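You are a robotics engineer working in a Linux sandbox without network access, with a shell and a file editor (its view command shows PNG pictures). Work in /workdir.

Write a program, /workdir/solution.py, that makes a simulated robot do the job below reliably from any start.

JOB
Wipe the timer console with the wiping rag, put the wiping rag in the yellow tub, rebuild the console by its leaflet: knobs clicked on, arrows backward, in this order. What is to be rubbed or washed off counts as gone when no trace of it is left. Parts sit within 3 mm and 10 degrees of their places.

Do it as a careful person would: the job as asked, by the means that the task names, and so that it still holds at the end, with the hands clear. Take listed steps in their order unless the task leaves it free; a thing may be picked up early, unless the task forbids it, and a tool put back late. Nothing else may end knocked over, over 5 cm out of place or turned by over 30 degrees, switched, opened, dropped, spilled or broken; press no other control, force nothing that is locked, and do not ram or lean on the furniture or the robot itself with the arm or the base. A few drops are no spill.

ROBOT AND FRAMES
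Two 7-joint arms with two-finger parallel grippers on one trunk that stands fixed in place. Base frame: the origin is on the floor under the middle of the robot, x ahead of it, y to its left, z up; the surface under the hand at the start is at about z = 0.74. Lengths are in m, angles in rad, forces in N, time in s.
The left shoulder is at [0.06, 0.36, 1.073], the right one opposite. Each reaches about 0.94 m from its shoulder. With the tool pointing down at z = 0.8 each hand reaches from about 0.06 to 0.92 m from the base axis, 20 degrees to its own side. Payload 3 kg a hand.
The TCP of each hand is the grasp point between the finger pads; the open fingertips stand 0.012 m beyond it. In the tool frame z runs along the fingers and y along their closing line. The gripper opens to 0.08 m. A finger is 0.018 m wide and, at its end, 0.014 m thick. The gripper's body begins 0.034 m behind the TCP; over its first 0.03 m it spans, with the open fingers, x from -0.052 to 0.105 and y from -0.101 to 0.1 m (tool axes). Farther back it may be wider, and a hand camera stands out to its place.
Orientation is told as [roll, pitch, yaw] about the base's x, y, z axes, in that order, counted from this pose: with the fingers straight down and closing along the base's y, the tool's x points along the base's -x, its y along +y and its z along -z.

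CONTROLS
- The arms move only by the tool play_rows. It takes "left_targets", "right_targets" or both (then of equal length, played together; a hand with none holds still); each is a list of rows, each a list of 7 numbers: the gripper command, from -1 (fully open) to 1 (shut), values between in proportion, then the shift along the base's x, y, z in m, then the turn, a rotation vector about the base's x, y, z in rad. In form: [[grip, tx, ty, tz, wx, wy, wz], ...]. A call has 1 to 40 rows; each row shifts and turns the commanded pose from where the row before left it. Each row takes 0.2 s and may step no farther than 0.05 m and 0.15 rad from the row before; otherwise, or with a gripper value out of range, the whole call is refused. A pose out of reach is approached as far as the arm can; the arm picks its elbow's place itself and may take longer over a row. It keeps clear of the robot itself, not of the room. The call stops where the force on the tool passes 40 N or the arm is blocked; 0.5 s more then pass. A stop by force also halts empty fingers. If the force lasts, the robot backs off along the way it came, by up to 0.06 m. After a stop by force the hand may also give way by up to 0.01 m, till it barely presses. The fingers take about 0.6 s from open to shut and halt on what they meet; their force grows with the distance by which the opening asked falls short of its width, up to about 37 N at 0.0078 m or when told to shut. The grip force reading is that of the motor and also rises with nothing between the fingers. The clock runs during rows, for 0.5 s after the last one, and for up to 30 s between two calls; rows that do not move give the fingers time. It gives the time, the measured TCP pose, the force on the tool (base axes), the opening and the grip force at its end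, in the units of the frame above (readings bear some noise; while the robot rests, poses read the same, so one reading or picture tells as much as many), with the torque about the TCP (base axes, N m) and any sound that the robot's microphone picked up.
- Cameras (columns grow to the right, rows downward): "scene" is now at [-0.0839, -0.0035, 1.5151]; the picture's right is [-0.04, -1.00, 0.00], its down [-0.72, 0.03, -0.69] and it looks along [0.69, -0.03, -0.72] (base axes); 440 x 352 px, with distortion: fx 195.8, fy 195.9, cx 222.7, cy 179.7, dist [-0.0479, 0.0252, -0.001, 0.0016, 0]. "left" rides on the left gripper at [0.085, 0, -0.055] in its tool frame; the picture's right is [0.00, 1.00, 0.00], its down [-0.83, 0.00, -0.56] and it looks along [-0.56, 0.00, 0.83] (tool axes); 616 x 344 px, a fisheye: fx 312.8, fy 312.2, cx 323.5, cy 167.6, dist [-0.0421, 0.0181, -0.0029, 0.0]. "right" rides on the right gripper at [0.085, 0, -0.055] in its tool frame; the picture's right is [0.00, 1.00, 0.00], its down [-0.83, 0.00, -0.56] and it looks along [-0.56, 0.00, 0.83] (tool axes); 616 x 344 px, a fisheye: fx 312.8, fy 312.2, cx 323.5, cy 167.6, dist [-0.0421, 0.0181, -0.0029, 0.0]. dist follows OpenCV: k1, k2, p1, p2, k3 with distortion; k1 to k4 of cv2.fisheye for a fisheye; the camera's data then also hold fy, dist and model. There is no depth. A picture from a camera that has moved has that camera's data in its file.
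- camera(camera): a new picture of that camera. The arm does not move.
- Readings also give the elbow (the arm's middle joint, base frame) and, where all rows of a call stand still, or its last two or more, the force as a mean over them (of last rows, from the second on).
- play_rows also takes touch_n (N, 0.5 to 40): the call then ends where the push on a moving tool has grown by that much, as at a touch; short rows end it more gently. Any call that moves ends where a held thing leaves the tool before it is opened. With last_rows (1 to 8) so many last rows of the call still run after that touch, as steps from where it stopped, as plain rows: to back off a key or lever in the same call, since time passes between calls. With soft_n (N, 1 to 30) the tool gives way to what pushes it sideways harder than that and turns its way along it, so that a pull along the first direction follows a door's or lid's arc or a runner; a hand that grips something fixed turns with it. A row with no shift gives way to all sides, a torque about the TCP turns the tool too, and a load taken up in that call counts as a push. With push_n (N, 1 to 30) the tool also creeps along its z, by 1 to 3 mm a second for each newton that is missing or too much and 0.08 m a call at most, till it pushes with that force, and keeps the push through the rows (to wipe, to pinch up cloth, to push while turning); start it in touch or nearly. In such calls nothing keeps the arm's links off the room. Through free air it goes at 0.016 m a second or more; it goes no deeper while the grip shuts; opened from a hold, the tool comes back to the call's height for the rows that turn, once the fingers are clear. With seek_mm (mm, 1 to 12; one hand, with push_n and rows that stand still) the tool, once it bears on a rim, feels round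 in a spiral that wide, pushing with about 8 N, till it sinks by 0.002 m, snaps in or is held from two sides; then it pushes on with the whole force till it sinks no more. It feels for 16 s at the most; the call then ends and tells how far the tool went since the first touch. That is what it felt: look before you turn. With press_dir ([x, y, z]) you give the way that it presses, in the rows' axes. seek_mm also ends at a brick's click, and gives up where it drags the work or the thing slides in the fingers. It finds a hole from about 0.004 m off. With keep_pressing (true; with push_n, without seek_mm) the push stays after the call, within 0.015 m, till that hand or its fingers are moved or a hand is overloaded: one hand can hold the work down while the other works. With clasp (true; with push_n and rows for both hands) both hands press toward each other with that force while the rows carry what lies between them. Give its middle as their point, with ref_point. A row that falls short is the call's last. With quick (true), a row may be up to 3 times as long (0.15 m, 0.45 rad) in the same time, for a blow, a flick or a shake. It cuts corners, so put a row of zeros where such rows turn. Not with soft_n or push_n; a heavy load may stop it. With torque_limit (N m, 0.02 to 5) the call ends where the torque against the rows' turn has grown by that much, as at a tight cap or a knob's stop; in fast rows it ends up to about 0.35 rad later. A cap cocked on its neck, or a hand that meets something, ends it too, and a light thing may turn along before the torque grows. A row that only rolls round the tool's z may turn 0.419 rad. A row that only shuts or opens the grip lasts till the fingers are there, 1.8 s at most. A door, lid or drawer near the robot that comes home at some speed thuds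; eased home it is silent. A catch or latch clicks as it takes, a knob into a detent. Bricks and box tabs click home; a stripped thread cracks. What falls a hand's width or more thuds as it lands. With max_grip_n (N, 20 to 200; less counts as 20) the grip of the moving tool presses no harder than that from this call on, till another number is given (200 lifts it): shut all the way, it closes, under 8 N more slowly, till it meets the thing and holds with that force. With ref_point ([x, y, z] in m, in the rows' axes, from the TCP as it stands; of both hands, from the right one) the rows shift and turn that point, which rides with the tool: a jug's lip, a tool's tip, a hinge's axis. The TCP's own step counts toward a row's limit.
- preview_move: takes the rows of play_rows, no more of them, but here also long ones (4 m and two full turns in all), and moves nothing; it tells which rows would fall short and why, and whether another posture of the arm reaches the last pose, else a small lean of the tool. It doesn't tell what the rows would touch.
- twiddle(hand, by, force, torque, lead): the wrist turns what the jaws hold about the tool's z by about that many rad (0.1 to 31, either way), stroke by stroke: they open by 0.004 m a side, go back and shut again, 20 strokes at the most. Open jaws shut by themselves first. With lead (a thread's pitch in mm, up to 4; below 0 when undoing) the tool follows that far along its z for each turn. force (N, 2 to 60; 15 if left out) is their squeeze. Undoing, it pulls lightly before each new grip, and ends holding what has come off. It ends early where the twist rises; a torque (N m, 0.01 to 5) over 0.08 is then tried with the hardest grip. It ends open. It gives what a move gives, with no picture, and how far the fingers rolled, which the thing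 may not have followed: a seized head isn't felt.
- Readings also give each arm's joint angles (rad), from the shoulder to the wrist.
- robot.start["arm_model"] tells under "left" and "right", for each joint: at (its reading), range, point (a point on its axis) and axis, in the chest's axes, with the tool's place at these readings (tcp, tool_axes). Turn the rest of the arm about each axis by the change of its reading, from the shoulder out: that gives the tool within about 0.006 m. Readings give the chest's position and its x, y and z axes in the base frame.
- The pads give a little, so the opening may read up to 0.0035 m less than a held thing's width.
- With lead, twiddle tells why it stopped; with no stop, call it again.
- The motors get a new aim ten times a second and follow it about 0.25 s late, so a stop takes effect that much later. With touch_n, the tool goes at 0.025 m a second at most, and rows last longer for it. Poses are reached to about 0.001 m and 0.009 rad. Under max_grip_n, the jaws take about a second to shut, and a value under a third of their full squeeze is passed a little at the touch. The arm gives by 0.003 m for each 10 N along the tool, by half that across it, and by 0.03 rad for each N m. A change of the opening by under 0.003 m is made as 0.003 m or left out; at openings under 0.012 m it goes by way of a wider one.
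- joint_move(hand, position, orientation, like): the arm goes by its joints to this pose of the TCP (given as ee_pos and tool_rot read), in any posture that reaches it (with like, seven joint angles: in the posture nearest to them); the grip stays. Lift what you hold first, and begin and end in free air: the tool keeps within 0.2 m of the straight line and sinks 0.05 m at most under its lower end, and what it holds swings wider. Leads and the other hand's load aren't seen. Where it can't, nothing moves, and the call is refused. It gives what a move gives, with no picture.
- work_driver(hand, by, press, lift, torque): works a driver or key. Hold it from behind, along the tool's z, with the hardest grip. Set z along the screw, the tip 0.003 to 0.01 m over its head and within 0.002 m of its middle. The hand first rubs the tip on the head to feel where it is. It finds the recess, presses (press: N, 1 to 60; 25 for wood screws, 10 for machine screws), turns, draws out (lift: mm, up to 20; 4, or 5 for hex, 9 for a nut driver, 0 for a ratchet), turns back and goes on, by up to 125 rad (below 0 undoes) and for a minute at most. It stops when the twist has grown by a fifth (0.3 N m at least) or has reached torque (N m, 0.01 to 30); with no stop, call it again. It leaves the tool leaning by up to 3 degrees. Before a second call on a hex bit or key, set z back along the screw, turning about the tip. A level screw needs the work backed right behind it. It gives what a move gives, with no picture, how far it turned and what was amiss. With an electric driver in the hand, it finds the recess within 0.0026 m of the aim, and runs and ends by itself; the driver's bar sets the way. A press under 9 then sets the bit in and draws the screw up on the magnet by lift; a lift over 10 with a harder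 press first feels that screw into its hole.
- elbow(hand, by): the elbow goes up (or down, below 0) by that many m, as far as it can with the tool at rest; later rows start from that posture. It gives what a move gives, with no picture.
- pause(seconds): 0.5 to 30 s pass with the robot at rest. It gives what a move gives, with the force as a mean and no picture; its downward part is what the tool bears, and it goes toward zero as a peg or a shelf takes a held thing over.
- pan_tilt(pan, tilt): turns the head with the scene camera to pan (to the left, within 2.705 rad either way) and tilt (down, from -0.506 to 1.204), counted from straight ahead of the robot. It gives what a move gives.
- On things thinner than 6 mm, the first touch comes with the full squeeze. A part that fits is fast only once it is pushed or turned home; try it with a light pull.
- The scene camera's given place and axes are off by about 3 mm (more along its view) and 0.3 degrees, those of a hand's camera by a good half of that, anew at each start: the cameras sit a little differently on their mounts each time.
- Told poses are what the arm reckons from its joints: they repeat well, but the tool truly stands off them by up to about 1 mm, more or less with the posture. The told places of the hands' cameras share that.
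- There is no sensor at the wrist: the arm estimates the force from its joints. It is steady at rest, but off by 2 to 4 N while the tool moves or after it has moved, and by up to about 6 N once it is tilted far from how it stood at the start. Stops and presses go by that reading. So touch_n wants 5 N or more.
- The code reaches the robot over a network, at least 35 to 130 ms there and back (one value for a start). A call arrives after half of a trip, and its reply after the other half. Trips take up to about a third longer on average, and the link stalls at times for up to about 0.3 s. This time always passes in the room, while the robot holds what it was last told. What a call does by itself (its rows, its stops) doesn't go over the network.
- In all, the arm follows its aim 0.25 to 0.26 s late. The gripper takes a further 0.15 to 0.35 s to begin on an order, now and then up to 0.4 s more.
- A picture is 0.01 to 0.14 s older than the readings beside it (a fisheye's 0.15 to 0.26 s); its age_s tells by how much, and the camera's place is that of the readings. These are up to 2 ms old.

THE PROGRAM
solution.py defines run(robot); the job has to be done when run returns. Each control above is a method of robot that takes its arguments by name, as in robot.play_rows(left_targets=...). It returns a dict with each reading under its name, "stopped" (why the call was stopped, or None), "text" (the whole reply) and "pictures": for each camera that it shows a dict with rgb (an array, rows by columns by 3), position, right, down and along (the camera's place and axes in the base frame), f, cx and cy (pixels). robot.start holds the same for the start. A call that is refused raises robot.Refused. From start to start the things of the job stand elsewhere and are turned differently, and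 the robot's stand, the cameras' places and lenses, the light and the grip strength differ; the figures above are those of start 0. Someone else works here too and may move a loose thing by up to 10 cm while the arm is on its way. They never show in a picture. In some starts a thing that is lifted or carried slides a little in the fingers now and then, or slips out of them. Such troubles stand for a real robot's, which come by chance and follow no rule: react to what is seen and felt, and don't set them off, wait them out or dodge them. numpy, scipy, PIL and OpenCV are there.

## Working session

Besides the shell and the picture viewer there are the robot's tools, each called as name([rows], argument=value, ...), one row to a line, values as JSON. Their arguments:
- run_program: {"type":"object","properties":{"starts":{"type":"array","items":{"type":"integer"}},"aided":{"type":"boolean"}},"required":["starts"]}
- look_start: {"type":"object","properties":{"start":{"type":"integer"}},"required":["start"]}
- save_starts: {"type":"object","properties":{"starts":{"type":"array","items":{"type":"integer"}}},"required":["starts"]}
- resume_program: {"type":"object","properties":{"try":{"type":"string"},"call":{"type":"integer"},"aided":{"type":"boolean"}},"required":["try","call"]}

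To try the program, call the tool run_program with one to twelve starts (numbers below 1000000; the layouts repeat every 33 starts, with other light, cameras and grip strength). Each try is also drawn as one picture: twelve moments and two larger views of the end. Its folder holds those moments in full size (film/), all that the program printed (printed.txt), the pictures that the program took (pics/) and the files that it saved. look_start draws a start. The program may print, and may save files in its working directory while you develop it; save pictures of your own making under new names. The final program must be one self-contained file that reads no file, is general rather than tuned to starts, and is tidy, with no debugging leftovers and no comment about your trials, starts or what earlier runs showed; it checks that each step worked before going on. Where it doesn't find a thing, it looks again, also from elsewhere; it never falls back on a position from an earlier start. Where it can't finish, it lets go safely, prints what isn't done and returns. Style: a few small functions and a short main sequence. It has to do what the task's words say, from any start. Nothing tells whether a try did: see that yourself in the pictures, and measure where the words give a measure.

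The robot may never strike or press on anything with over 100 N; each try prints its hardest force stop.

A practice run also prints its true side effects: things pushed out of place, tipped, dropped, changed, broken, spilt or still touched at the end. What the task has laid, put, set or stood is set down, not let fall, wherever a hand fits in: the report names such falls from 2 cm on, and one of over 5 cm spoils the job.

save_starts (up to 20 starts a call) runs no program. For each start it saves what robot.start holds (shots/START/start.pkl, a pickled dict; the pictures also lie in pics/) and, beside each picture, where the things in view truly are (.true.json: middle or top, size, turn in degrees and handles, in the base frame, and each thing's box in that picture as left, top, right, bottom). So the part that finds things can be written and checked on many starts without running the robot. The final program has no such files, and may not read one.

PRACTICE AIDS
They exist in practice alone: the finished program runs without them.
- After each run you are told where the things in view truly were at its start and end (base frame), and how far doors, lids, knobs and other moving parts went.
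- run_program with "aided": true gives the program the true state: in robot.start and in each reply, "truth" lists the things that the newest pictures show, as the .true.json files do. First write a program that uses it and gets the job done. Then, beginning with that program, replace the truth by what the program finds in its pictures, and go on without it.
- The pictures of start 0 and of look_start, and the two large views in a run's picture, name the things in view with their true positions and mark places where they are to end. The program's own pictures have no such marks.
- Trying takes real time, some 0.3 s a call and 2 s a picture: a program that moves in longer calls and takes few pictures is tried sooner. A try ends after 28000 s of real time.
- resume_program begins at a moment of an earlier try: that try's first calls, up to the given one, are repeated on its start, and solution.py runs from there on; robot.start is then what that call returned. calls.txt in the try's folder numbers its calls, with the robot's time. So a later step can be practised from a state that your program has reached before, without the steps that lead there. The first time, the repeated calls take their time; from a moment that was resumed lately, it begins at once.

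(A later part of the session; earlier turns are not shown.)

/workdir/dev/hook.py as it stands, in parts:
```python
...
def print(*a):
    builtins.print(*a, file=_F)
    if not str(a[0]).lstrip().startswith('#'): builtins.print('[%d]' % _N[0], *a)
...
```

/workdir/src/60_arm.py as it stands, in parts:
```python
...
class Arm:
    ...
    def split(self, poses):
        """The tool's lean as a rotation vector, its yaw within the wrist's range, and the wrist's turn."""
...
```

run_program(starts=[219,252,215,248,208,229,225,199,226,223], aided=true)

```text
start 219: the program ran to its end; ended at 468 s after 271 calls; force stops 0; side effects: none; picture: runs/031_start219/film.png
truly, at the start (base frame, m): wiping rag middle [0.62, 0.522, 0.756], its own corners [[0.69, 0.497, 0.742], [0.693, 0.575, 0.755], [0.551, 0.544, 0.741], [0.644, 0.532, 0.76]], 23% lying open; timer console middle [0.497, -0.083, 0.784], turned 124.0 degrees; rag tub top [0.589, 0.325, 0.744], turned -74.0 degrees; blue dial middle [0.78, 0.057, 0.755], turned 11.0 degrees; green dial middle [0.782, 0.203, 0.753], turned -144.0 degrees; red dial middle [0.726, -0.143, 0.756], turned -173.0 degrees; timer knob middle [0.752, -0.057, 0.763], turned 54.0 degrees; timer knob middle [0.74, -0.275, 0.763], turned -10.0 degrees; timer knob middle [0.79, -0.33, 0.757], turned -48.0 degrees; yellow tub middle [0.589, 0.325, 0.767], turned -74.0 degrees; yellow t-shirt middle [0.826, 0.356, 0.775], its own corners (two of the hem, then the upper outer ends) [[0.921, 0.37, 0.742], [0.835, 0.39, 0.742], [0.749, 0.423, 0.741], [0.865, 0.269, 0.741]], the middle of its top edge [0.74, 0.306, 0.749], 22% lying open; console parts board middle [0.645, -0.1, 0.753], turned -90.0 degrees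; teal t-shirt middle [0.739, -0.508, 0.769], its own corners (two of the hem, then the upper outer ends) [[0.794, -0.492, 0.741], [0.781, -0.555, 0.741], [0.747, -0.608, 0.742], [0.694, -0.492, 0.741]], the middle of its top edge [0.744, -0.562, 0.767], 21% lying open
truly, at the end (base frame, m): wiping rag middle [0.58, 0.325, 0.76], its own corners [[0.512, 0.313, 0.745], [0.653, 0.264, 0.762], [0.534, 0.34, 0.748], [0.595, 0.315, 0.766]], 21% lying open; timer console middle [0.489, -0.093, 0.784], turned 134.0 degrees; blue dial middle [0.516, -0.13, 0.797], turned 135.0 degrees; green dial middle [0.456, -0.068, 0.793], turned 137.0 degrees; red dial middle [0.397, -0.007, 0.79], turned 134.0 degrees; timer knob middle [0.515, -0.129, 0.812], turned 134.0 degrees; timer knob middle [0.397, -0.007, 0.806], turned 134.0 degrees; timer knob middle [0.456, -0.068, 0.809], turned 134.0 degrees
[271] Done.
[271] calls 271 pictures 47 lowest elbow 1.0998 cpu 32

start 252: the program ran to its end; ended at 588 s after 348 calls; force stops 0; side effects: none; picture: runs/031_start252/film.png
truly, at the start (base frame, m): wiping rag middle [0.62, 0.522, 0.756], its own corners [[0.69, 0.497, 0.742], [0.693, 0.575, 0.755], [0.551, 0.544, 0.741], [0.644, 0.532, 0.76]], 23% lying open; timer console middle [0.497, -0.083, 0.784], turned 124.0 degrees; rag tub top [0.589, 0.325, 0.744], turned -74.0 degrees; blue dial middle [0.78, 0.057, 0.755], turned 11.0 degrees; green dial middle [0.782, 0.203, 0.753], turned -144.0 degrees; red dial middle [0.726, -0.143, 0.756], turned -173.0 degrees; timer knob middle [0.752, -0.057, 0.763], turned 54.0 degrees; timer knob middle [0.74, -0.275, 0.763], turned -10.0 degrees; timer knob middle [0.79, -0.33, 0.757],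 turned -48.0 degrees; teal t-shirt middle [0.739, -0.508, 0.769], its own corners (two of the hem, then the upper outer ends) [[0.794, -0.492, 0.741], [0.781, -0.555, 0.741], [0.747, -0.608, 0.742], [0.694, -0.492, 0.741]], the middle of its top edge [0.744, -0.562, 0.767], 21% lying open; console parts board middle [0.645, -0.1, 0.753], turned -90.0 degrees; yellow tub middle [0.589, 0.325, 0.767], turned -74.0 degrees
truly, at the end (base frame, m): wiping rag middle [0.594, 0.334, 0.761], its own corners [[0.561, 0.305, 0.745], [0.657, 0.275, 0.745], [0.667, 0.327, 0.745], [0.623, 0.321, 0.777]], 22% lying open; timer console middle [0.412, -0.016, 0.78], turned 142.0 degrees; rag tub top [0.589, 0.325, 0.744], turned -74.0 degrees; blue dial middle [0.444, -0.048, 0.793], turned 141.0 degrees; green dial middle [0.377, 0.005, 0.79], turned 142.0 degrees; red dial middle [0.31, 0.057, 0.787], turned 142.0 degrees; timer knob middle [0.443, -0.049, 0.809], turned 142.0 degrees; timer knob middle [0.31, 0.057, 0.803], turned 142.0 degrees; timer knob middle [0.376, 0.004, 0.806], turned 141.0 degrees
[76] wipe: the console is not where it was
[224] mount: the left hand did not get to its place
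[348] Done.
[348] calls 348 pictures 60 lowest elbow 1.096 cpu 34

start 215: the program ran to its end; ended at 437 s after 247 calls; force stops 0; side effects: none; picture: runs/031_start215/film.png
truly, at the start (base frame, m): wiping rag middle [0.62, 0.422, 0.756], its own corners [[0.69, 0.397, 0.742], [0.693, 0.475, 0.755], [0.551, 0.444, 0.741], [0.644, 0.432, 0.76]], 23% lying open; timer console middle [0.52, -0.186, 0.785], turned 114.0 degrees; rag tub top [0.597, 0.228, 0.744], turned -81.0 degrees; blue dial middle [0.731, -0.067, 0.756], turned 2.0 degrees; green dial middle [0.768, 0.093, 0.756], turned 131.0 degrees; red dial middle [0.755, -0.208, 0.756], turned -21.0 degrees; timer knob middle [0.703, -0.126, 0.763], turned 175.0 degrees; timer knob middle [0.747, -0.293, 0.763], turned -8.0 degrees; timer knob middle [0.786, -0.446, 0.758], turned -28.0 degrees; yellow tub middle [0.597, 0.228, 0.767], turned -81.0 degrees; console parts board middle [0.645, -0.2, 0.753], turned -90.0 degrees; yellow t-shirt middle [0.826, 0.256, 0.775], its own corners (two of the hem, then the upper outer ends) [[0.921, 0.27, 0.742], [0.835, 0.29, 0.742], [0.749, 0.323, 0.741], [0.865, 0.169, 0.741]], the middle of its top edge [0.74, 0.206, 0.749], 22% lying open; teal t-shirt middle [0.739, -0.608, 0.769], its own corners (two of the hem, then the upper outer ends) [[0.794, -0.592, 0.741], [0.781, -0.655, 0.741], [0.747, -0.708, 0.742], [0.694, -0.592, 0.741]], the middle of its top edge [0.744, -0.662, 0.767], 21% lying open
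truly, at the end (base frame, m): wiping rag middle [0.608, 0.238, 0.765], its own corners [[0.603, 0.181, 0.745], [0.642, 0.235, 0.748], [0.616, 0.248, 0.751], [0.617, 0.213, 0.754]], 15% lying open; timer console middle [0.525, -0.186, 0.785], turned 113.0 degrees; rag tub top [0.597, 0.228, 0.744], turned -81.0 degrees; blue dial middle [0.537, -0.23, 0.796], turned 113.0 degrees; green dial middle [0.504, -0.151, 0.796], turned 114.0 degrees; red dial middle [0.47, -0.073, 0.796], turned 114.0 degrees; timer knob middle [0.47, -0.073, 0.812], turned 114.0 degrees; timer knob middle [0.503, -0.152, 0.812], turned 113.0 degrees; timer knob middle [0.537, -0.23, 0.812], turned 113.0 degrees; door middle [0.15, 0.872, 0.999], turned to 0.0 degrees (shut 0.0, open 100.0)
truly, parts that move: door turns from 0 (shut) to 100 (open) degrees: 0 at the start, 0 to 0 on the way, 0 at the end
[247] Done.
[247] calls 247 pictures 43 lowest elbow 1.0869 cpu 26

start 248: the program ran to its end; ended at 531 s after 315 calls; force stops 0; side effects: none; picture: runs/031_start248/film.png
truly, at the start (base frame, m): wiping rag middle [0.62, 0.422, 0.756], its own corners [[0.69, 0.397, 0.742], [0.693, 0.475, 0.755], [0.551, 0.444, 0.741], [0.644, 0.431, 0.76]], 23% lying open; timer console middle [0.52, -0.186, 0.785], turned 114.0 degrees; rag tub top [0.597, 0.227, 0.744], turned -81.0 degrees; blue dial middle [0.731, -0.067, 0.756], turned 2.0 degrees; green dial middle [0.768, 0.092, 0.756], turned 131.0 degrees; red dial middle [0.755, -0.208, 0.756], turned -21.0 degrees; timer knob middle [0.703, -0.126, 0.763], turned 175.0 degrees; timer knob middle [0.747, -0.293, 0.763], turned -8.0 degrees; timer knob middle [0.786, -0.446, 0.758], turned -28.0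 degrees; yellow tub middle [0.597, 0.227, 0.767], turned -81.0 degrees; yellow t-shirt middle [0.826, 0.256, 0.775], its own corners (two of the hem, then the upper outer ends) [[0.922, 0.27, 0.742], [0.835, 0.29, 0.742], [0.75, 0.323, 0.741], [0.865, 0.169, 0.741]], the middle of its top edge [0.74, 0.206, 0.749], 22% lying open; teal t-shirt middle [0.739, -0.608, 0.769], its own corners (two of the hem, then the upper outer ends) [[0.793, -0.592, 0.741], [0.781, -0.655, 0.741], [0.747, -0.708, 0.742], [0.694, -0.592, 0.741]], the middle of its top edge [0.744, -0.662, 0.767], 21% lying open; console parts board middle [0.645, -0.2, 0.753], turned -90.0 degrees
truly, at the end (base frame, m): wiping rag middle [0.599, 0.234, 0.764], its own corners [[0.587, 0.173, 0.745], [0.633, 0.191, 0.755], [0.62, 0.268, 0.747], [0.608, 0.192, 0.783]], 17% lying open; timer console middle [0.523, -0.185, 0.785], turned 114.0 degrees; rag tub top [0.597, 0.227, 0.744], turned -81.0 degrees; blue dial middle [0.536, -0.228, 0.796], turned 113.0 degrees; green dial middle [0.502, -0.15, 0.796], turned 112.0 degrees; red dial middle [0.468, -0.073, 0.796], turned 119.0 degrees; timer knob middle [0.467, -0.073, 0.812], turned 114.0 degrees; timer knob middle [0.501, -0.151, 0.812], turned 114.0 degrees; timer knob middle [0.536, -0.229, 0.812], turned 114.0 degrees; door middle [0.151, 0.872, 0.999], turned to 0.0 degrees (shut 0.0, open 100.0)
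truly, parts that move: door turns from 0 (shut) to 100 (open) degrees: 0 at the start, 0 to 0 on the way, 0 at the end
[139] mount: the left hand did not get to its place
[170] mount: the left hand did not get to its place
[315] Done.
[315] calls 315 pictures 57 lowest elbow 1.032 cpu 33

start 208: the program ran to its end; ended at 446 s after 268 calls; force stops 0; side effects: none; picture: runs/031_start208/film.png
truly, at the start (base frame, m): wiping rag middle [0.72, 0.372, 0.756], its own corners [[0.79, 0.347, 0.742], [0.793, 0.425, 0.755], [0.651, 0.394, 0.741], [0.744, 0.381, 0.76]], 23% lying open; timer console middle [0.69, -0.25, 0.785], turned -90.0 degrees; rag tub top [0.705, 0.176, 0.744], turned -79.0 degrees; blue dial middle [0.86, -0.11, 0.756], turned -88.0 degrees; green dial middle [0.873, 0.051, 0.754], turned -153.0 degrees; red dial middle [0.825, -0.283, 0.756], turned -66.0 degrees; timer knob middle [0.793, -0.187, 0.763], turned 83.0 degrees; timer knob middle [0.842, -0.425, 0.763], turned 177.0 degrees; timer knob middle [0.793, -0.488, 0.763], turned 20.0 degrees; yellow tub middle [0.705, 0.176, 0.767], turned -79.0 degrees; console parts board middle [0.745, -0.25, 0.753], turned -90.0 degrees
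truly, at the end (base frame, m): wiping rag middle [0.718, 0.189, 0.763], its own corners [[0.703, 0.239, 0.747], [0.673, 0.202, 0.763], [0.709, 0.173, 0.745], [0.702, 0.203, 0.754]], 16% lying open; timer console middle [0.691, -0.249, 0.785], turned -90.0 degrees; rag tub top [0.705, 0.176, 0.744], turned -79.0 degrees; blue dial middle [0.696, -0.204, 0.796], turned -89.0 degrees; green dial middle [0.697, -0.289, 0.796], turned -90.0 degrees; red dial middle [0.696, -0.374, 0.796], turned -91.0 degrees; timer knob middle [0.697, -0.204, 0.812], turned -90.0 degrees; timer knob middle [0.697, -0.289, 0.812], turned -90.0 degrees; timer knob middle [0.697, -0.374, 0.812], turned -90.0 degrees; door middle [0.251, 0.822, 0.999], turned to 0.0 degrees (shut 0.0, open 100.0)
truly, parts that move: door turns from 0 (shut) to 100 (open) degrees: 0 at the start, 0 to 0 on the way, 0 at the end
[268] Done.
[268] calls 268 pictures 46 lowest elbow 1.0418 cpu 30

start 229: the program ran to its end; ended at 478 s after 292 calls; force stops 0; side effects: none; picture: runs/031_start229/film.png
truly, at the start (base frame, m): wiping rag middle [0.72, 0.372, 0.756], its own corners [[0.79, 0.347, 0.742], [0.793, 0.425, 0.755], [0.651, 0.394, 0.741], [0.744, 0.381, 0.76]], 23% lying open; timer console middle [0.69, -0.25, 0.785], turned -90.0 degrees; rag tub top [0.686, 0.165, 0.744], turned -83.0 degrees; blue dial middle [0.832, -0.156, 0.756], turned 95.0 degrees; green dial middle [0.862, 0.007, 0.756], turned -65.0 degrees; red dial middle [0.863, -0.365, 0.756], turned -28.0 degrees; timer knob middle [0.893, -0.224, 0.751], turned 84.0 degrees; timer knob middle [0.831, -0.46, 0.763], turned 47.0 degrees; timer knob middle [0.753, -0.545, 0.763], turned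 140.0 degrees; yellow tub middle [0.686, 0.165, 0.767], turned -83.0 degrees; console parts board middle [0.745, -0.25, 0.753], turned -90.0 degrees
truly, at the end (base frame, m): wiping rag middle [0.697, 0.178, 0.762], its own corners [[0.737, 0.214, 0.745], [0.668, 0.231, 0.748], [0.688, 0.155, 0.745], [0.694, 0.207, 0.752]], 18% lying open; timer console middle [0.69, -0.25, 0.785], turned -90.0 degrees; rag tub top [0.686, 0.165, 0.744], turned -83.0 degrees; blue dial middle [0.696, -0.205, 0.796], turned -90.0 degrees; green dial middle [0.696, -0.29, 0.796], turned -91.0 degrees; red dial middle [0.697, -0.374, 0.796], turned -90.0 degrees; timer knob middle [0.696, -0.205, 0.812], turned -90.0 degrees; timer knob middle [0.696, -0.375, 0.812], turned -90.0 degrees; timer knob middle [0.696, -0.29, 0.812], turned -89.0 degrees; door middle [0.251, 0.822, 0.999], turned to 0.0 degrees (shut 0.0, open 100.0)
truly, parts that move: door turns from 0 (shut) to 100 (open) degrees: 0 at the start, 0 to 0 on the way, 0 at the end
[114] mount: the red dial slipped out of the hand
[292] Done.
[292] calls 292 pictures 53 lowest elbow 1.0249 cpu 34

start 225: the program ran to its end; ended at 400 s after 232 calls; force stops 0; side effects: none; picture: runs/031_start225/film.png
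truly, at the start (base frame, m): wiping rag middle [0.72, 0.422, 0.756], its own corners [[0.79, 0.397, 0.742], [0.793, 0.475, 0.755], [0.651, 0.444, 0.741], [0.744, 0.431, 0.76]], 23% lying open; timer console middle [0.69, -0.2, 0.785], turned -90.0 degrees; rag tub top [0.686, 0.216, 0.744], turned -90.0 degrees; blue dial middle [0.823, -0.05, 0.756], turned -55.0 degrees; green dial middle [0.869, 0.065, 0.756], turned 21.0 degrees; red dial middle [0.822, -0.23, 0.756], turned 171.0 degrees; timer knob middle [0.828, -0.159, 0.763], turned 156.0 degrees; timer knob middle [0.798, -0.349, 0.763], turned -43.0 degrees; timer knob middle [0.832, -0.497, 0.763], turned 11.0 degrees; yellow tub middle [0.686, 0.216, 0.767], turned -90.0 degrees; console parts board middle [0.745, -0.2, 0.753], turned -90.0 degrees
truly, at the end (base frame, m): wiping rag middle [0.663, 0.203, 0.761], its own corners [[0.722, 0.154, 0.746], [0.747, 0.221, 0.761], [0.627, 0.296, 0.745], [0.689, 0.232, 0.754]], 22% lying open; timer console middle [0.691, -0.2, 0.785], turned -90.0 degrees; rag tub top [0.686, 0.216, 0.744], turned -90.0 degrees; blue dial middle [0.697, -0.154, 0.796], turned -90.0 degrees; green dial middle [0.697, -0.24, 0.796], turned -90.0 degrees; red dial middle [0.697, -0.325, 0.796], turned -89.0 degrees; timer knob middle [0.697, -0.155, 0.812], turned -91.0 degrees; timer knob middle [0.697, -0.24, 0.812], turned -90.0 degrees; timer knob middle [0.697, -0.325, 0.812], turned -90.0 degrees; door middle [0.251, 0.872, 0.999], turned to 0.0 degrees (shut 0.0, open 100.0)
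truly, parts that move: door turns from 0 (shut) to 100 (open) degrees: 0 at the start, 0 to 0 on the way, 0 at the end
[232] Done.
[232] calls 232 pictures 42 lowest elbow 1.0569 cpu 26

start 199: the program ran to its end; ended at 342 s after 214 calls; force stops 0; side effects: none; picture: runs/031_start199/film.png
truly, at the start (base frame, m): wiping rag middle [0.62, 0.422, 0.756], its own corners [[0.69, 0.397, 0.742], [0.693, 0.475, 0.755], [0.551, 0.444, 0.741], [0.644, 0.432, 0.76]], 23% lying open; timer console middle [0.59, -0.2, 0.785], turned -90.0 degrees; rag tub top [0.601, 0.211, 0.744], turned -94.0 degrees; blue dial middle [0.751, -0.033, 0.756], turned -167.0 degrees; green dial middle [0.757, 0.109, 0.754], turned 71.0 degrees; red dial middle [0.707, -0.154, 0.756], turned -91.0 degrees; timer knob middle [0.765, -0.126, 0.763], turned -93.0 degrees; timer knob middle [0.774, -0.373, 0.763], turned 171.0 degrees; timer knob middle [0.773, -0.463, 0.763], turned -92.0 degrees; yellow tub middle [0.601, 0.211, 0.767], turned -94.0 degrees; console parts board middle [0.645, -0.2, 0.753], turned -90.0 degrees; yellow t-shirt middle [0.826, 0.256, 0.775], its own corners (two of the hem, then the upper outer ends) [[0.921, 0.27, 0.742], [0.835, 0.29, 0.742], [0.749, 0.323, 0.741], [0.865, 0.169, 0.741]], the middle of its top edge [0.74, 0.206, 0.749], 22% lying open
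truly, at the end (base frame, m): wiping rag middle [0.585, 0.196, 0.764], its own corners [[0.637, 0.144, 0.745], [0.67, 0.211, 0.761], [0.566, 0.249, 0.745], [0.607, 0.206, 0.79]], 21% lying open; timer console middle [0.591, -0.2, 0.785], turned -90.0 degrees; rag tub top [0.601, 0.211, 0.744], turned -94.0 degrees; blue dial middle [0.597, -0.155, 0.796], turned -90.0 degrees; green dial middle [0.597, -0.24, 0.796], turned -91.0 degrees; red dial middle [0.597, -0.325, 0.796], turned -90.0 degrees; timer knob middle [0.597, -0.155, 0.812], turned -90.0 degrees; timer knob middle [0.597, -0.325, 0.812], turned -90.0 degrees; timer knob middle [0.597, -0.24, 0.812], turned -90.0 degrees; door middle [0.15, 0.872, 0.999], turned to 0.0 degrees (shut 0.0, open 100.0)
truly, parts that move: door turns from 0 (shut) to 100 (open) degrees: 0 at the start, 0 to 0 on the way, 0 at the end
[214] Done.
[214] calls 214 pictures 39 lowest elbow 1.133 cpu 22

start 226: the program ran to its end; ended at 354 s after 214 calls; force stops 0; side effects: none; picture: runs/031_start226/film.png
truly, at the start (base frame, m): wiping rag middle [0.62, 0.472, 0.756], its own corners [[0.69, 0.447, 0.742], [0.693, 0.525, 0.755], [0.551, 0.494, 0.741], [0.644, 0.482, 0.76]], 23% lying open; timer console middle [0.59, -0.15, 0.785], turned -90.0 degrees; rag tub top [0.575, 0.259, 0.744], turned -84.0 degrees; blue dial middle [0.766, -0.008, 0.756], turned -85.0 degrees; green dial middle [0.848, 0.161, 0.744], turned 45.0 degrees; red dial middle [0.866, -0.426, 0.744], turned -152.0 degrees; timer knob middle [0.689, -0.064, 0.763], turned -119.0 degrees; timer knob middle [0.687, -0.246, 0.763], turned -138.0 degrees; timer knob middle [0.729, -0.41, 0.763], turned -101.0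 degrees; console parts board middle [0.645, -0.15, 0.753], turned -90.0 degrees; yellow tub middle [0.575, 0.259, 0.767], turned -84.0 degrees; yellow t-shirt middle [0.826, 0.306, 0.775], its own corners (two of the hem, then the upper outer ends) [[0.921, 0.32, 0.742], [0.835, 0.34, 0.742], [0.749, 0.373, 0.741], [0.865, 0.219, 0.741]], the middle of its top edge [0.74, 0.256, 0.749], 22% lying open; console leaflet middle [0.927, -0.136, 0.873], turned -88.0 degrees; teal t-shirt middle [0.739, -0.558, 0.769], its own corners (two of the hem, then the upper outer ends) [[0.794, -0.542, 0.741], [0.781, -0.605, 0.741], [0.747, -0.658, 0.742], [0.694, -0.542, 0.741]], the middle of its top edge [0.744, -0.612, 0.767], 21% lying open
truly, at the end (base frame, m): wiping rag middle [0.555, 0.241, 0.763], its own corners [[0.617, 0.203, 0.748], [0.643, 0.273, 0.76], [0.515, 0.228, 0.745], [0.587, 0.267, 0.775]], 20% lying open; timer console middle [0.591, -0.15, 0.785], turned -90.0 degrees; rag tub top [0.575, 0.259, 0.744], turned -84.0 degrees; blue dial middle [0.597, -0.105, 0.796], turned -90.0 degrees; green dial middle [0.597, -0.19, 0.796], turned -91.0 degrees; red dial middle [0.597, -0.275, 0.796], turned -91.0 degrees; timer knob middle [0.597, -0.19, 0.812], turned -90.0 degrees; timer knob middle [0.597, -0.275, 0.812], turned -90.0 degrees; timer knob middle [0.597, -0.105, 0.812], turned -90.0 degrees
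[214] Done.
[214] calls 214 pictures 40 lowest elbow 1.07 cpu 23

start 223: the program ran to its end; ended at 498 s after 293 calls; force stops 1, the hardest at 40 N; side effects: none; picture: runs/031_start223/film.png
truly, at the start (base frame, m): wiping rag middle [0.72, 0.322, 0.756], its own corners [[0.79, 0.297, 0.742], [0.793, 0.375, 0.755], [0.651, 0.344, 0.741], [0.744, 0.332, 0.76]], 23% lying open; timer console middle [0.69, -0.3, 0.785], turned -90.0 degrees; rag tub top [0.68, 0.126, 0.744], turned -77.0 degrees; blue dial middle [0.823, -0.15, 0.756], turned -55.0 degrees; green dial middle [0.871, -0.016, 0.756], turned 16.0 degrees; red dial middle [0.865, -0.374, 0.756], turned 119.0 degrees; timer knob middle [0.791, -0.268, 0.763], turned 122.0 degrees; timer knob middle [0.822, -0.481, 0.763], turned -150.0 degrees; timer knob middle [0.804, -0.567, 0.763], turned 53.0 degrees; console parts board middle [0.745, -0.3, 0.753], turned -90.0 degrees; yellow tub middle [0.68, 0.126, 0.767], turned -77.0 degrees
truly, at the end (base frame, m): wiping rag middle [0.683, 0.128, 0.764], its own corners [[0.691, 0.082, 0.745], [0.736, 0.138, 0.762], [0.725, 0.138, 0.745], [0.691, 0.124, 0.755]], 18% lying open; timer console middle [0.696, -0.299, 0.785], turned -91.0 degrees; rag tub top [0.68, 0.126, 0.744], turned -77.0 degrees; blue dial middle [0.703, -0.254, 0.796], turned -91.0 degrees; green dial middle [0.701, -0.339, 0.796], turned -91.0 degrees; red dial middle [0.701, -0.425, 0.796], turned -90.0 degrees; timer knob middle [0.703, -0.254, 0.812], turned -90.0 degrees; timer knob middle [0.702, -0.339, 0.812], turned -91.0 degrees; timer knob middle [0.701, -0.424, 0.812], turned -91.0 degrees; door middle [0.25, 0.772, 0.999],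 turned to 0.0 degrees (shut 0.0, open 100.0)
truly, parts that move: door turns from 0 (shut) to 100 (open) degrees: 0 at the start, 0 to 0 on the way, 0 at the end
[234] mount: the knob slipped out of the hand
[293] Done.
[293] calls 293 pictures 52 lowest elbow 1.0179 cpu 29
```

```bash
cd /workdir; python3 dev/sum.py '031_*'; cat dev/lg.sh; sed -n 1,75p runs/031_start252/log.txt | cut -c1-230
```

```text
031_start199 L1 #20 ragl0.0072 d0 tub[0.051] clingT clingF #102 seek[0,0,-8] #145 seek[-1,0,-8]
031_start208 L10 #21 ragl0.0082 clingF #41 ragr0.0066 d0 tub[0.009] clingF #140 setdown 1 #164 none #182 setdown 0 #219 seek[-2,1,-8]
031_start215 L17 #21 ragl0.0082 clingF #39 ragr0.0078 d0 tub[0.152] clingF #225 setdown 2 #239 slid8(q0.121)
031_start219 L21 #21 ragl0.0066 clingF #42 ragr0.0044 d0 clingT clingF #105 ragl0.0053 tub[0.021] clingF #162 slid2(q0.018) #188 setdown 1
031_start223 L25 #21 ragl0.0078 clingF #39 ragr0.0088 #54 STOP40 d4 d10 d5 d0 tub[0.08] clingF #162 setdown 0 !!mount: the knob slipped out of the hand
031_start225 L27 #20 ragl0.0064 d0 tub[0.062] clingT clingF #123 setdown 0 #147 none #205 seek[-1,0,-7]
031_start226 L28 #20 ragl0.0073 d9 d0 tub[0.075] clingT clingF
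031_start229 L31 #21 ragl0.0081 clingF #42 ragr0.0058 d0 tub[-0.007] clingF !!mount: the red dial slipped out of the hand #166 setdown 0 #202 seek[0,0,-8] #212 locerr5 #269 setdown 0 #286 seek[-3,0,-8]
031_start248 L17 #21 ragl0.0077 clingF #39 ragr0.0069 d2 d2 tub[0.08] clingF #130 preview #131 preview #132 preview !!mount: the left hand did not get to its place #146 setdown 0 !!mount: the left hand did not get to its place #171 preview #172 preview #173 preview #174 preview #175 preview #208 seek[-1,-1,-6] #293 setdown 2
031_start252 L21 #21 ragl0.0077 clingF #41 ragr0.0058 !!wipe: the console is not where it was clingF #108 ragl0.0048 d6 d1 tub[0.064] clingF #204 slid2(q0.01) !!mount: the left hand did not get to its place #301 setdown 1
#!/bin/sh
# compact log: lg.sh RUN FROM TO
sed 's/the right tool went since the first touch//; s/the left tool went since the first touch//; s/it sank and bears again, or is held from two sides/SANK/; s/(the readings are from after the stop)//' /workdir/runs/$1/log.txt | awk -v a=${2:-0} -v b=${3:-9999} '{n=$1; sub("#","",n); if (n+0>=a && n+0<=b || $1!~/^#/) print}' | cut -c1-${4:-200}
#12 tub [0.178, 0.241, 0.163, 0.036, 0.144] [0.588 0.325]
#12 survey True [0.495, -0.083, 0.791] yaw 124 tilt 4 | err [-2.1, 0.3, 0.0] yaw 0 truetilt 4 {'red': [[0.72, -0.14]], 'green': [[0.78, 0.2]], 'blue': [[0.78, 0.06]], 'knob': [[0.74, -0.28], [0.79, -0.33], [0.75, -0.06], [0.55, -0
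 #20 t34 l {'touch_n': 6} [0.6306, 0.5099, 0.7558] F [2.1, 0.2, 2.1] w 0.0799 TOUCH
#21 GRIP left rag [0.6309, 0.5103, 0.7565] yaw -45 pitch -0 roll 0 w 0.0077 slant 180
 #25 t50 l {'touch_n': 6} [0.4007, -0.2778, 0.7656] F [0.4, -0.3, -0.5] w 0.0074 
#30 clings False [([0.413, -0.273, 0.759], 0.796)]
 #40 t72 r {'touch_n': 6} [0.4305, -0.2503, 0.7523] F [0.6, 0.4, 3.0] w 0.0799 TOUCH
#41 GRIP right rag [0.4305, -0.2503, 0.7524] yaw 60 pitch 0 roll 0 w 0.0058 slant 180
 #45 t87 r {'touch_n': 6} [0.5779, -0.2077, 0.8048] F [0.1, 0.9, 4.3] w 0.0058 TOUCH
 #46 t89 r {'push_n': 6} [0.578, -0.2076, 0.8045] F [-0.7, 0.4, 5.8] w 0.0058 
 #47 t91 r {'push_n': 6} [0.6446, -0.2354, 0.8045] F [-2.4, 2.0, 6.0] w 0.0046 
 #48 t96 r {'push_n': 6} [0.5781, -0.1338, 0.8054] F [2.6, -3.5, 5.9] w 0.0046 
 #49 t96 r {'push_n': 6} [0.5632, -0.1402, 0.8047] F [0.3, 1.6, 7.0] w 0.0043 
 #50 t99 r {'push_n': 6} [0.6316, -0.2447, 0.8047] F [-0.4, 1.0, 5.5] w 0.0043 
 #51 t100 r {'push_n': 6} [0.619, -0.2533, 0.8046] F [2.0, 2.5, 2.2] w 0.0043 
 #52 t103 r {'push_n': 6} [0.5497, -0.1529, 0.806] F [2.0, -2.4, 7.5] w 0.0046 
 #53 t104 r {'push_n': 6} [0.5373, -0.1573, 0.8055] F [1.0, 3.1, 10.6] w 0.0043 
 #54 t107 r {'push_n': 6} [0.6044, -0.2637, 0.8045] F [0.0, 5.3, 5.6] w 0.0043 
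 #55 t108 r {'push_n': 6} [0.5924, -0.2725, 0.8046] F [1.9, 4.0, 4.2] w 0.0043 
 #56 t110 r {'push_n': 6} [0.5227, -0.1709, 0.806] F [1.3, -2.3, 8.0] w 0.0043 
 #57 t112 r {'push_n': 6} [0.5113, -0.1765, 0.8051] F [4.6, 2.3, 11.2] w 0.0043 
 #58 t114 r {'push_n': 6} [0.5755, -0.2803, 0.8046] F [-2.1, 5.5, 7.3] w 0.0043 
 #59 t115 r {'push_n': 6} [0.5746, -0.282, 0.8045] F [3.4, 4.2, 5.7] w 0.0043 
 #60 t117 r {'push_n': 6} [0.647, -0.2308, 0.8048] F [0.2, -3.0, 3.6] w 0.0043 
 #61 t118 r {'push_n': 6} [0.6364, -0.2138, 0.8047] F [2.1, -1.0, 0.3] w 0.0043 
 #62 t120 r {'push_n': 6} [0.563, -0.264, 0.8048] F [3.7, 0.7, 6.2] w 0.0043 
 #63 t121 r {'push_n': 6} [0.5529, -0.2514, 0.8052] F [5.9, -3.3, 9.4] w 0.0046 
 #64 t124 r {'push_n': 6} [0.6249, -0.1977, 0.8045] F [0.1, -2.7, 5.7] w 0.0043 
 #65 t124 r {'push_n': 6} [0.6163, -0.1828, 0.8044] F [1.6, -1.5, 1.8] w 0.0043 
 #66 t127 r {'push_n': 6} [0.542, -0.2316, 0.8066] F [2.6, 2.0, 8.0] w 0.0043 
 #67 t128 r {'push_n': 6} [0.5314, -0.2197, 0.8062] F [4.7, -3.0, 12.3] w 0.0046 
 #68 t130 r {'push_n': 6} [0.6031, -0.1665, 0.8082] F [1.4, -1.7, 5.8] w 0.0043 
 #69 t131 r {'push_n': 6} [0.5957, -0.1521, 0.8079] F [4.1, -3.2, 9.8] w 0.0046 
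 #70 t133 r {'push_n': 6} [0.5188, -0.2005, 0.8055] F [3.3, 1.0, 7.5] w 0.0046 
 #71 t134 r {'push_n': 6} [0.5099, -0.1869, 0.805] F [2.8, -2.0, 9.6] w 0.0046 
 #72 t136 r {'push_n': 6} [0.582, -0.1347, 0.8084] F [0.7, -1.8, 7.5] w 0.0043 
wipe: the console is not where it was
 #81 t161 r {'touch_n': 6} [0.3999, -0.2775, 0.7656] F [0.4, 0.3, 0.1] w 0.0043 
#86 clings False [([0.373, -0.283, 0.758], 0.791)]
#97 tub [0.198, 0.0, 0.151, 0.158, 0.24] [0.588 0.323]
#97 survey True [0.411, -0.018, 0.788] yaw 142 tilt 2 | err [-1.8, -1.5, 1.2] yaw -0 truetilt 3 {'red': [[0.72, -0.14]], 'green': [[0.78, 0.2]], 'blue': [[0.78, 0.06]], 'knob': [[0.74, -0.28], [0.35, -0.37], [0.79, -0.33], [0.75, 
 #107 t199 l {'touch_n': 6} [0.3604, -0.2913, 0.757] F [2.3, 0.8, 3.8] w 0.0799 TOUCH
#108 GRIP left rag [0.3602, -0.2913, 0.7583] yaw -105 pitch -0 roll 0 w 0.0048 slant 180
 #112 t212 l {'touch_n': 6} [0.5287, -0.1114, 0.8121] F [1.4, 1.1, 3.6] w 0.0048 TOUCH
 #113 t214 l {'push_n': 6} [0.5285, -0.1111, 0.8118] F [0.8, 0.2, 5.3] w 0.0048 
 #114 t216 l {'push_n': 6} [0.6006, -0.1161, 0.8141] F [-0.5, -0.3, 6.2] w 0.0048 
 #115 t221 l {'push_n': 6} [0.5055, -0.0415, 0.8099] F [2.4, 0.3, 3.9] w 0.0048 
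 #116 t222 l {'push_n': 6} [0.4947, -0.0526, 0.8094] F [2.2, 1.7, 7.0] w 0.0048 
 #117 t224 l {'push_n': 6} [0.5912, -0.1294, 0.8135] F [-0.3, 1.1, 7.1] w 0.0048 
 #118 t225 l {'push_n': 6} [0.5816, -0.1423, 0.8133] F [2.2, 1.6, 5.3] w 0.0048 
 #119 t228 l {'push_n': 6} [0.4852, -0.0663, 0.8089] F [0.9, -1.7, 5.8] w 0.0048 
 #120 t229 l {'push_n': 6} [0.4739, -0.0788, 0.8088] F [2.3, 0.1, 3.8] w 0.0048 
 #121 t232 l {'push_n': 6} [0.5704, -0.1553, 0.8125] F [1.7, 1.4, 6.4] w 0.0048 
 #122 t233 l {'push_n': 6} [0.5619, -0.1674, 0.8125] F [4.6, 1.3, 4.8] w 0.0048 
 #123 t236 l {'push_n': 6} [0.4651, -0.0923, 0.808] F [1.8, 1.9, 4.2] w 0.0048 
 #124 t237 l {'push_n': 6} [0.4539, -0.1033, 0.8076] F [2.2, 1.1, 2.8] w 0.0048 
 #125 t239 l {'push_n': 6} [0.5508, -0.1804, 0.8115] F [0.0, 0.8, 5.6] w 0.0048 
 #126 t240 l {'push_n': 6} [0.5467, -0.182, 0.8117] F [2.8, 0.5, 3.8] w 0.0048 
 #127 t242 l {'push_n': 6} [0.6009, -0.1125, 0.8139] F [1.7, -0.8, 6.5] w 0.0048 
 #128 t243 l {'push_n': 6} [0.587, -0.0992, 0.8136] F [1.1, -0.6, 6.1] w 0.0048 
 #129 t246 l {'push_n': 6} [0.5311, -0.1706, 0.811] F [1.3, -0.4, 5.3] w 0.0048 
 #130 t247 l {'push_n': 6} [0.5159, -0.1585, 0.8105] F [1.7, -0.5, 5.5] w 0.0048 
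 #131 t249 l {'push_n': 6} [0.5714, -0.0883, 0.8122] F [-1.2, -0.9, 9.1] w 0.0048 
 #132 t250 l {'push_n': 6} [0.5574, -0.0759, 0.8124] F [2.2, -1.0, 4.6] w 0.0048 
 #133 t252 l {'push_n': 6} [0.5021, -0.1471, 0.8095] F [1.2, 0.0, 3.8] w 0.0048 
 #134 t253 l {'push_n': 6} [0.4859, -0.1351, 0.8091] F [1.8, -2.1, 4.2] w 0.0048 
 #135 t255 l {'push_n': 6} [0.5411, -0.066, 0.8109] F [-0.9, -1.3, 9.2] w 0.0048 
 #136 t256 l {'push_n': 6} [0.5279, -0.0513, 0.811] F [2.6, 0.6, 3.8] w 0.0048 
 #137 t258 l {'push_n': 6} [0.471, -0.1225, 0.8081] F [1.1, 1.7, 6.0] w 0.0048 
 #138 t259 l {'push_n': 6} [0.4559, -0.1126, 0.8075] F [2.4, 0.7, 3.4] w 0.0048 
 #139 t262 l {'push_n': 6} [0.5115, -0.0409, 0.8099] F [-0.2, -1.5, 6.5] w 0.0048 
#143 console [0.343] [0.414, -0.017, 0.788] yaw 142 tilt 2 | err [0.8, -0.8, 1.2] yaw -0 truetilt 3
#143 dusty 6
#146 console [0.185] [0.414, -0.017, 0.788] yaw 142 tilt 2 | err [0.7, -1.2, 1.2] yaw -0 truetilt 3
#146 dusty 1
```

View /workdir/runs/031_start252/film.png

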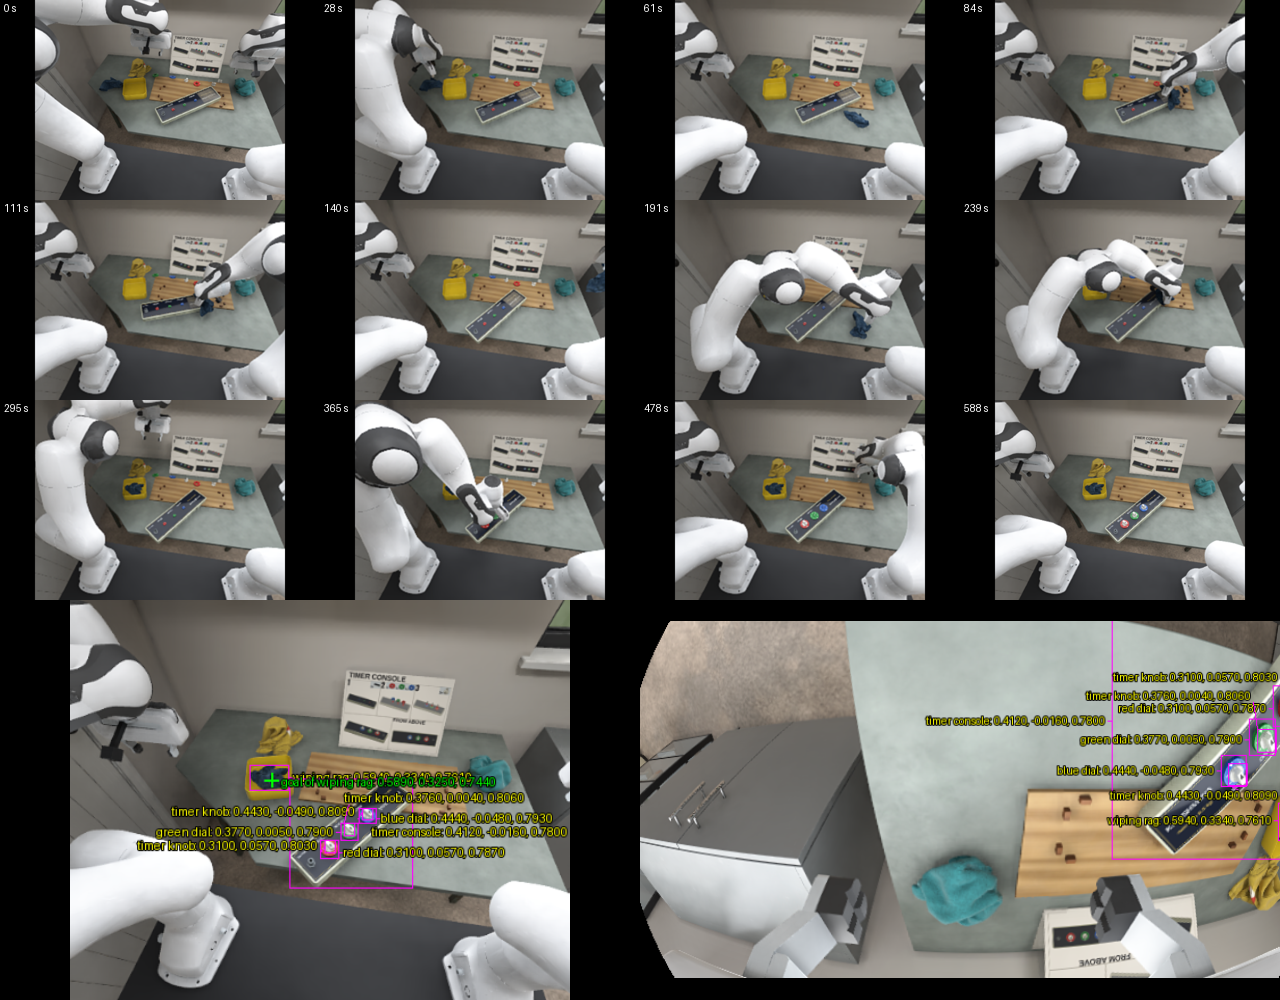

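```bash
cd /workdir; dev/lg.sh 031_start248 105 185 330 | grep -v push_n; echo; dev/lg.sh 031_start252 205 240 260 | grep -v push_n
```

```text
#105 locate red [0.2] [0.757, -0.209, 0.756] yaw -22 tilt 0 | err [1.9, -1.3, 0.5] yaw -1 truetilt 0
#108 locate red [0.168, 0.168] [0.755, -0.21, 0.756] yaw -21 tilt 0 | err [0.4, -2.4, 0.5] yaw 0 truetilt 0
 #113 t217 r {'touch_n': 8} [0.7561, -0.2104, 0.7659] F [0.6, 0.1, -0.1] w 0.0758 
#114 GRIP right red [0.7562, -0.2106, 0.7657] yaw 47 pitch -0 roll -0 w 0.0527 slant 0
#116 console [0.218] [0.521, -0.183, 0.792] yaw 114 tilt 0 | err [0.7, 2.5, 0.0] yaw 0 truetilt 0
#116 in_hand red [0.148, 0.148] moved [0.5, -2.1, -0.1] [0.462, -0.074, 0.856] yaw 113 tilt 0 | err [1.7, 2.7, -0.3] yaw -1 truetilt 0
#116 aim red [0.4638, -0.0738, 0.8054] yaw -177 pitch 1 roll 0
 #118 t228 r {'touch_n': 7} [0.4631, -0.0739, 0.8027] F [-2.8, -2.3, 3.8] w 0.0527 
#122 console [0.209] [0.521, -0.183, 0.792] yaw 114 tilt 0 | err [1.2, 2.5, 0.0] yaw -0 truetilt 0
#122 seated red red True [0.209, 0.144] [0.465, -0.072, 0.797] yaw 114 tilt 0 | err [1.0, 2.4, 0.5] yaw -1 truetilt 0
#125 locate green [0.143, 0.098] [0.771, 0.096, 0.756] yaw 130 tilt 26 | err [1.2, 2.5, 0.8] yaw -1 truetilt 25
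#129 locate green [0.146, 0.145] [0.771, 0.094, 0.756] yaw 130 tilt 26 | err [1.1, -0.2, 0.8] yaw -1 truetilt 25
 #130 preview: left hand would fall short: row 3 (row 3: joint 1, 2 at its end (1 is at the shoulder); short by 0.03 m and 0.0 rad; another posture of the arm reaches the last pose)
 #131 preview: left hand would fall short: row 7, 10, 13, 16, 19, 22, 24, 27 (row 7: joint 1 at its end (1 is at the shoulder); short by 0.002 m and 0.14 rad; another posture of the arm reaches the last pose)
 #132 preview: left hand would fall short: row 6 (row 6: joint 1, 2 at its end (1 is at the shoulder); short by 0.01 m and 0.0 rad; another posture of the arm reaches the last pose)
 #137 t258 l {'touch_n': 8} [0.7719, 0.0957, 0.7647] F [0.1, -0.9, -1.9] w 0.0758 
#138 GRIP left green [0.772, 0.0957, 0.7648] yaw -72 pitch -10 roll -10 w 0.053 slant -0
mount: the left hand did not get to its place
 #143 t268 l {'touch_n': 6} [0.3963, 0.1535, 0.7584] F [-0.4, -1.0, -0.9] w 0.053 TOUCH
#146 SET DOWN [0.3959, 0.1533, 0.8084] yaw -75 pitch 0 roll -0 tilt 0
#157 tub [0.159, 0.209, 0.203, 0.047, 0.173] [0.595 0.227]
#157 survey True [0.519, -0.188, 0.792] yaw 114 tilt 0 | err [-1.3, -2.3, 0.0] yaw -0 truetilt 0 {'red': [[0.46, -0.08]], 'green': [[0.39, 0.15]], 'blue': [[0.73, -0.07]], 'knob': [[0.7, -0.13], [0.74, -0.3], [0.79, -0.45], [0.9, -0.72], [0.54, -0.14], [0.57, -0.21]]}
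#161 locate green [0.187] [0.395, 0.154, 0.745] yaw 129 tilt 0 | err [-0.4, -0.2, 0.5] yaw 1 truetilt 0
#164 locate green [0.133, 0.133] [0.394, 0.155, 0.745] yaw 129 tilt 0 | err [-0.8, 1.1, 0.5] yaw 1 truetilt 0
 #168 t306 l {'touch_n': 8} [0.3947, 0.1555, 0.7539] F [-0.2, -0.8, 1.0] w 0.076 
#169 GRIP left green [0.3947, 0.1556, 0.7539] yaw -74 pitch 0 roll 0 w 0.0526 slant 0
mount: the left hand did not get to its place
 #171 preview: left hand would fall short: row 1, 2, 3, 4, 5, 6, 7 (row 1: joint 1 at its end (1 is at the shoulder); short by 0.037 m and 0.087 rad; another posture of the arm reaches the last pose)
 #172 preview: left hand would fall short: row 1, 2, 3, 4, 5, 6, 7, 8, 9, 10, 11, 12, 13, 14, 15, 16, 17, 18, 19, 20, 21 (row 1: joint 1 at its end (1 is at the shoulder); short by 0.012 m and 0.105 rad; another posture of the arm reaches the last pose)
 #173 preview: left hand would fall short: row 1, 2, 3, 4, 5, 6, 7, 8, 9, 10, 11 (row 1: joint 1 at its end (1 is at the shoulder); short by 0.024 m and 0.105 rad; another posture of the arm reaches the last pose)
 #174 preview: left hand would fall short: row 1, 2, 3, 4, 5, 6, 7, 8, 9, 10, 11, 12, 13, 14, 15, 16, 17, 18, 19, 20, 21 (row 1: joint 1 at its end (1 is at the shoulder); short by 0.012 m and 0.105 rad; another posture of the arm reaches the last pose)
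 #175 preview: left hand would fall short: row 1, 2, 3, 4, 5, 6, 7, 8, 9, 10, 11, 12, 13, 14, 15, 16, 17, 18, 19, 20, 21, 22, 23, 24, 25 (row 1: joint 1 at its end (1 is at the shoulder); short by 0.01 m and 0.105 rad; another posture of the arm reaches the last pose)
 #176 t316 l {'touch_n': 8} [0.4788, -0.1003, 0.8109] F [0.5, -1.8, 2.1] w 0.0525 TOUCH
Done.
calls 315 pictures 57 lowest elbow 1.032 cpu 33

wipe: the console is not where it was
 #206 t362 l {'touch_n': 7} [0.3751, 0.0059, 0.7999] F [1.4, 1.4, 2.8] w 0.0528 TOUCH
#210 console [0.186] [0.41, -0.013, 0.789] yaw 142 tilt 2 | err [-2.6, 2.8, 1.7] yaw -0 truetilt 3
#210 seated green green True [0.186, 0.085] [0.375, 0.007, 0.792] yaw 142 tilt 2 | err [-1.8, 3.0, 1.9] yaw -1 truetilt 3
#213 locate blue [0.175] [0.782, 0.057, 0.755] yaw 10 tilt 23 | err [0.8, 0.3, -0.4] yaw -1 truetilt 23
#216 locate blue [0.161, 0.161] [0.78, 0.057, 0.754] yaw 10 tilt 22 | err [-1.4, 0.2, -0.8] yaw -1 truetilt 23
 #221 t380 l {'touch_n': 8} [0.7845, 0.0565, 0.7649] F [2.8, 1.0, -0.2] w 0.0756 
#222 GRIP left blue [0.7846, 0.0565, 0.7651] yaw -6 pitch 0 roll 0 w 0.0516 slant -22
#222 aim blue None
 #224 t383 l {} [0.6997, -0.0085, 0.8343] F [0.8, 1.2, 1.3] w 0.029 the held thing left the tool
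mount: the left hand did not get to its place
#240 tub [0.164, 0.224, 0.213, 0.001, 0.162] [0.588 0.325]
#240 survey True [0.411, -0.017, 0.788] yaw 142 tilt 2 | err [-1.6, -1.3, 1.0] yaw -0 truetilt 3 {'red': [[0.31, 0.06]], 'green': [[0.38, 0.0]], 'blue': [[0.72, 0.02]], 'knob': [[0.74, -0.28], [0.79, -0.33], [0.75, -0.06], [0.47, -0.02], [0.32, -0.4], [0.46, -
Done.
calls 348 pictures 60 lowest elbow 1.096 cpu 34
```

```bash
cd /workdir; cat > dev/rubs.py <<'E'
import glob,re,sys,numpy as np
for d in sorted(sum((glob.glob('/workdir/runs/'+p) for p in sys.argv[1:]),[])):
    try: T=open(d+'/log.txt').read().splitlines()
    except FileNotFoundError: continue
    out=[];z=[];w=[]
    for l in T:
        if "{'push_n': 6}" in l or "'push_n': 5" in l or "'push_n': 4" in l:
            z.append(eval('['+l.split('[')[1].split(']')[0]+']')[2]); w.append(float(l.split(' w ')[1].split()[0]))
        elif z and not l.startswith(' #'):
            out.append('gap %.1f..%.1f w%.1f'%(np.min(z)*1000-804,np.max(z)*1000-804,np.mean(w)*1000)); z=[];w=[]
        if 'dusty' in l: out.append('d'+l.split()[-1])
    print(d.split('/')[-1],'L%d'%(int(d.split('start')[-1])%33),' '.join(out))
E
python3 dev/rubs.py '02[5-9]_*' '03*'
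```

```text
025_start128 L29 
026_start114 L15 gap 4.0..4.3 w7.8 d0
026_start115 L16 gap 3.8..4.2 w7.8 d0
026_start117 L18 gap 4.6..4.7 w7.5 d0
026_start118 L19 gap 3.9..4.3 w8.0 d6 d0
026_start119 L20 gap 3.7..4.1 w6.3 d0
026_start121 L22 gap 5.0..5.3 w7.6 d0
026_start122 L23 gap 4.2..4.5 w6.5 d0
026_start123 L24 gap 4.2..4.6 w7.8 d8 d0
026_start125 L26 gap 5.0..5.8 w6.5 d6 d0
026_start126 L27 gap 5.7..6.2 w6.7 d0
026_start129 L30 gap 3.9..4.5 w6.7 d0
026_start130 L31 gap 5.9..6.4 w7.6 gap 1.5..1.8 w7.0 d2 d2 d2
027_start130 L31 gap 6.0..6.0 w7.6 gap 5.8..5.8 w7.6 gap 5.9..5.9 w7.6 gap 5.9..5.9 w7.6 gap 5.8..5.8 w7.6 gap 5.9..5.9 w7.6 gap 5.9..5.9 w7.6 gap 6.0..6.0 w7.6 gap 5.9..5.9 w7.6 gap 5.9..5.9 w7.6 gap 5.9..5.9 w7.6 gap 6.1..6.1 w7.6
028_start130 L31 gap 6.4..6.4 w7.6 gap 5.9..6.3 w7.6 gap 6.3..6.3 w7.6 gap 6.0..6.3 w7.6
029_start165 L0 gap 4.9..5.1 w7.0 d0
029_start166 L1 gap 4.3..4.7 w4.6 d6 d0
029_start173 L8 gap 3.3..3.5 w6.6 d7 d0
029_start175 L10 gap 5.1..5.8 w7.4 gap 2.7..2.9 w6.1 d0
029_start182 L17 gap 2.8..3.0 w7.0 d4 d14 d13
029_start184 L19 gap 5.7..6.5 w6.5 d6 d0
029_start186 L21 gap -35.3..6.0 w6.7 gap -9.4..-9.2 w6.1 d0
029_start192 L27 gap 6.1..6.4 w7.9 d0
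029_start194 L29 gap 4.5..4.7 w8.2 d0
029_start196 L31 gap 4.8..5.0 w8.3 d0
030_start186 L21 gap 4.9..5.0 w6.7 gap 5.2..5.2 w6.7 gap 5.1..5.1 w6.7 gap 4.7..4.7 w6.7 gap 4.9..4.9 w6.7 gap 5.9..5.9 w6.7 gap 5.5..5.5 w6.7 gap 4.5..4.5 w6.7 gap 4.8..4.8 w6.7 gap 5.3..5.3 w6.7 gap 4.9..4.9 w6.7 gap 5.2..5.2 w6.7 gap 5.5..5.5 w6.7 gap 4.8..4.8 w6.7 gap 4.9..4.9 w6.7 gap 6.5..6.5 w6.7 gap 6.1..6.1 w6.7 gap 7.0..7.0 w6.7 gap 7.6..7.6 w6.7 gap 5.5..5.5 w6.7 gap 5.1..5.1 w6.7 gap 8.3..8.3 w6.7 gap 7.8..7.8 w6.7 gap 4.8..4.8 w6.7 gap 4.5..4.5 w6.7 gap 7.3..7.3 w6.7
031_start199 L1 gap 5.0..5.5 w6.6 d0
031_start208 L10 gap 2.5..3.0 w6.6 d0
031_start215 L17 gap 2.8..3.3 w7.4 d0
031_start219 L21 gap 0.8..1.6 w4.4 d0
031_start223 L25 gap 0.2..0.7 w8.0 d4 d10 d5 gap 0.3..0.8 w7.1 d0
031_start225 L27 gap 5.4..6.2 w5.9 d0
031_start226 L28 gap 4.2..4.8 w6.7 d9 d0
031_start229 L31 gap 1.9..2.3 w5.5 d0
031_start248 L17 gap 1.9..2.5 w6.6 d2 d2
031_start252 L21 gap 0.4..4.4 w4.4 gap 3.5..10.1 w4.8 d6 d1
```

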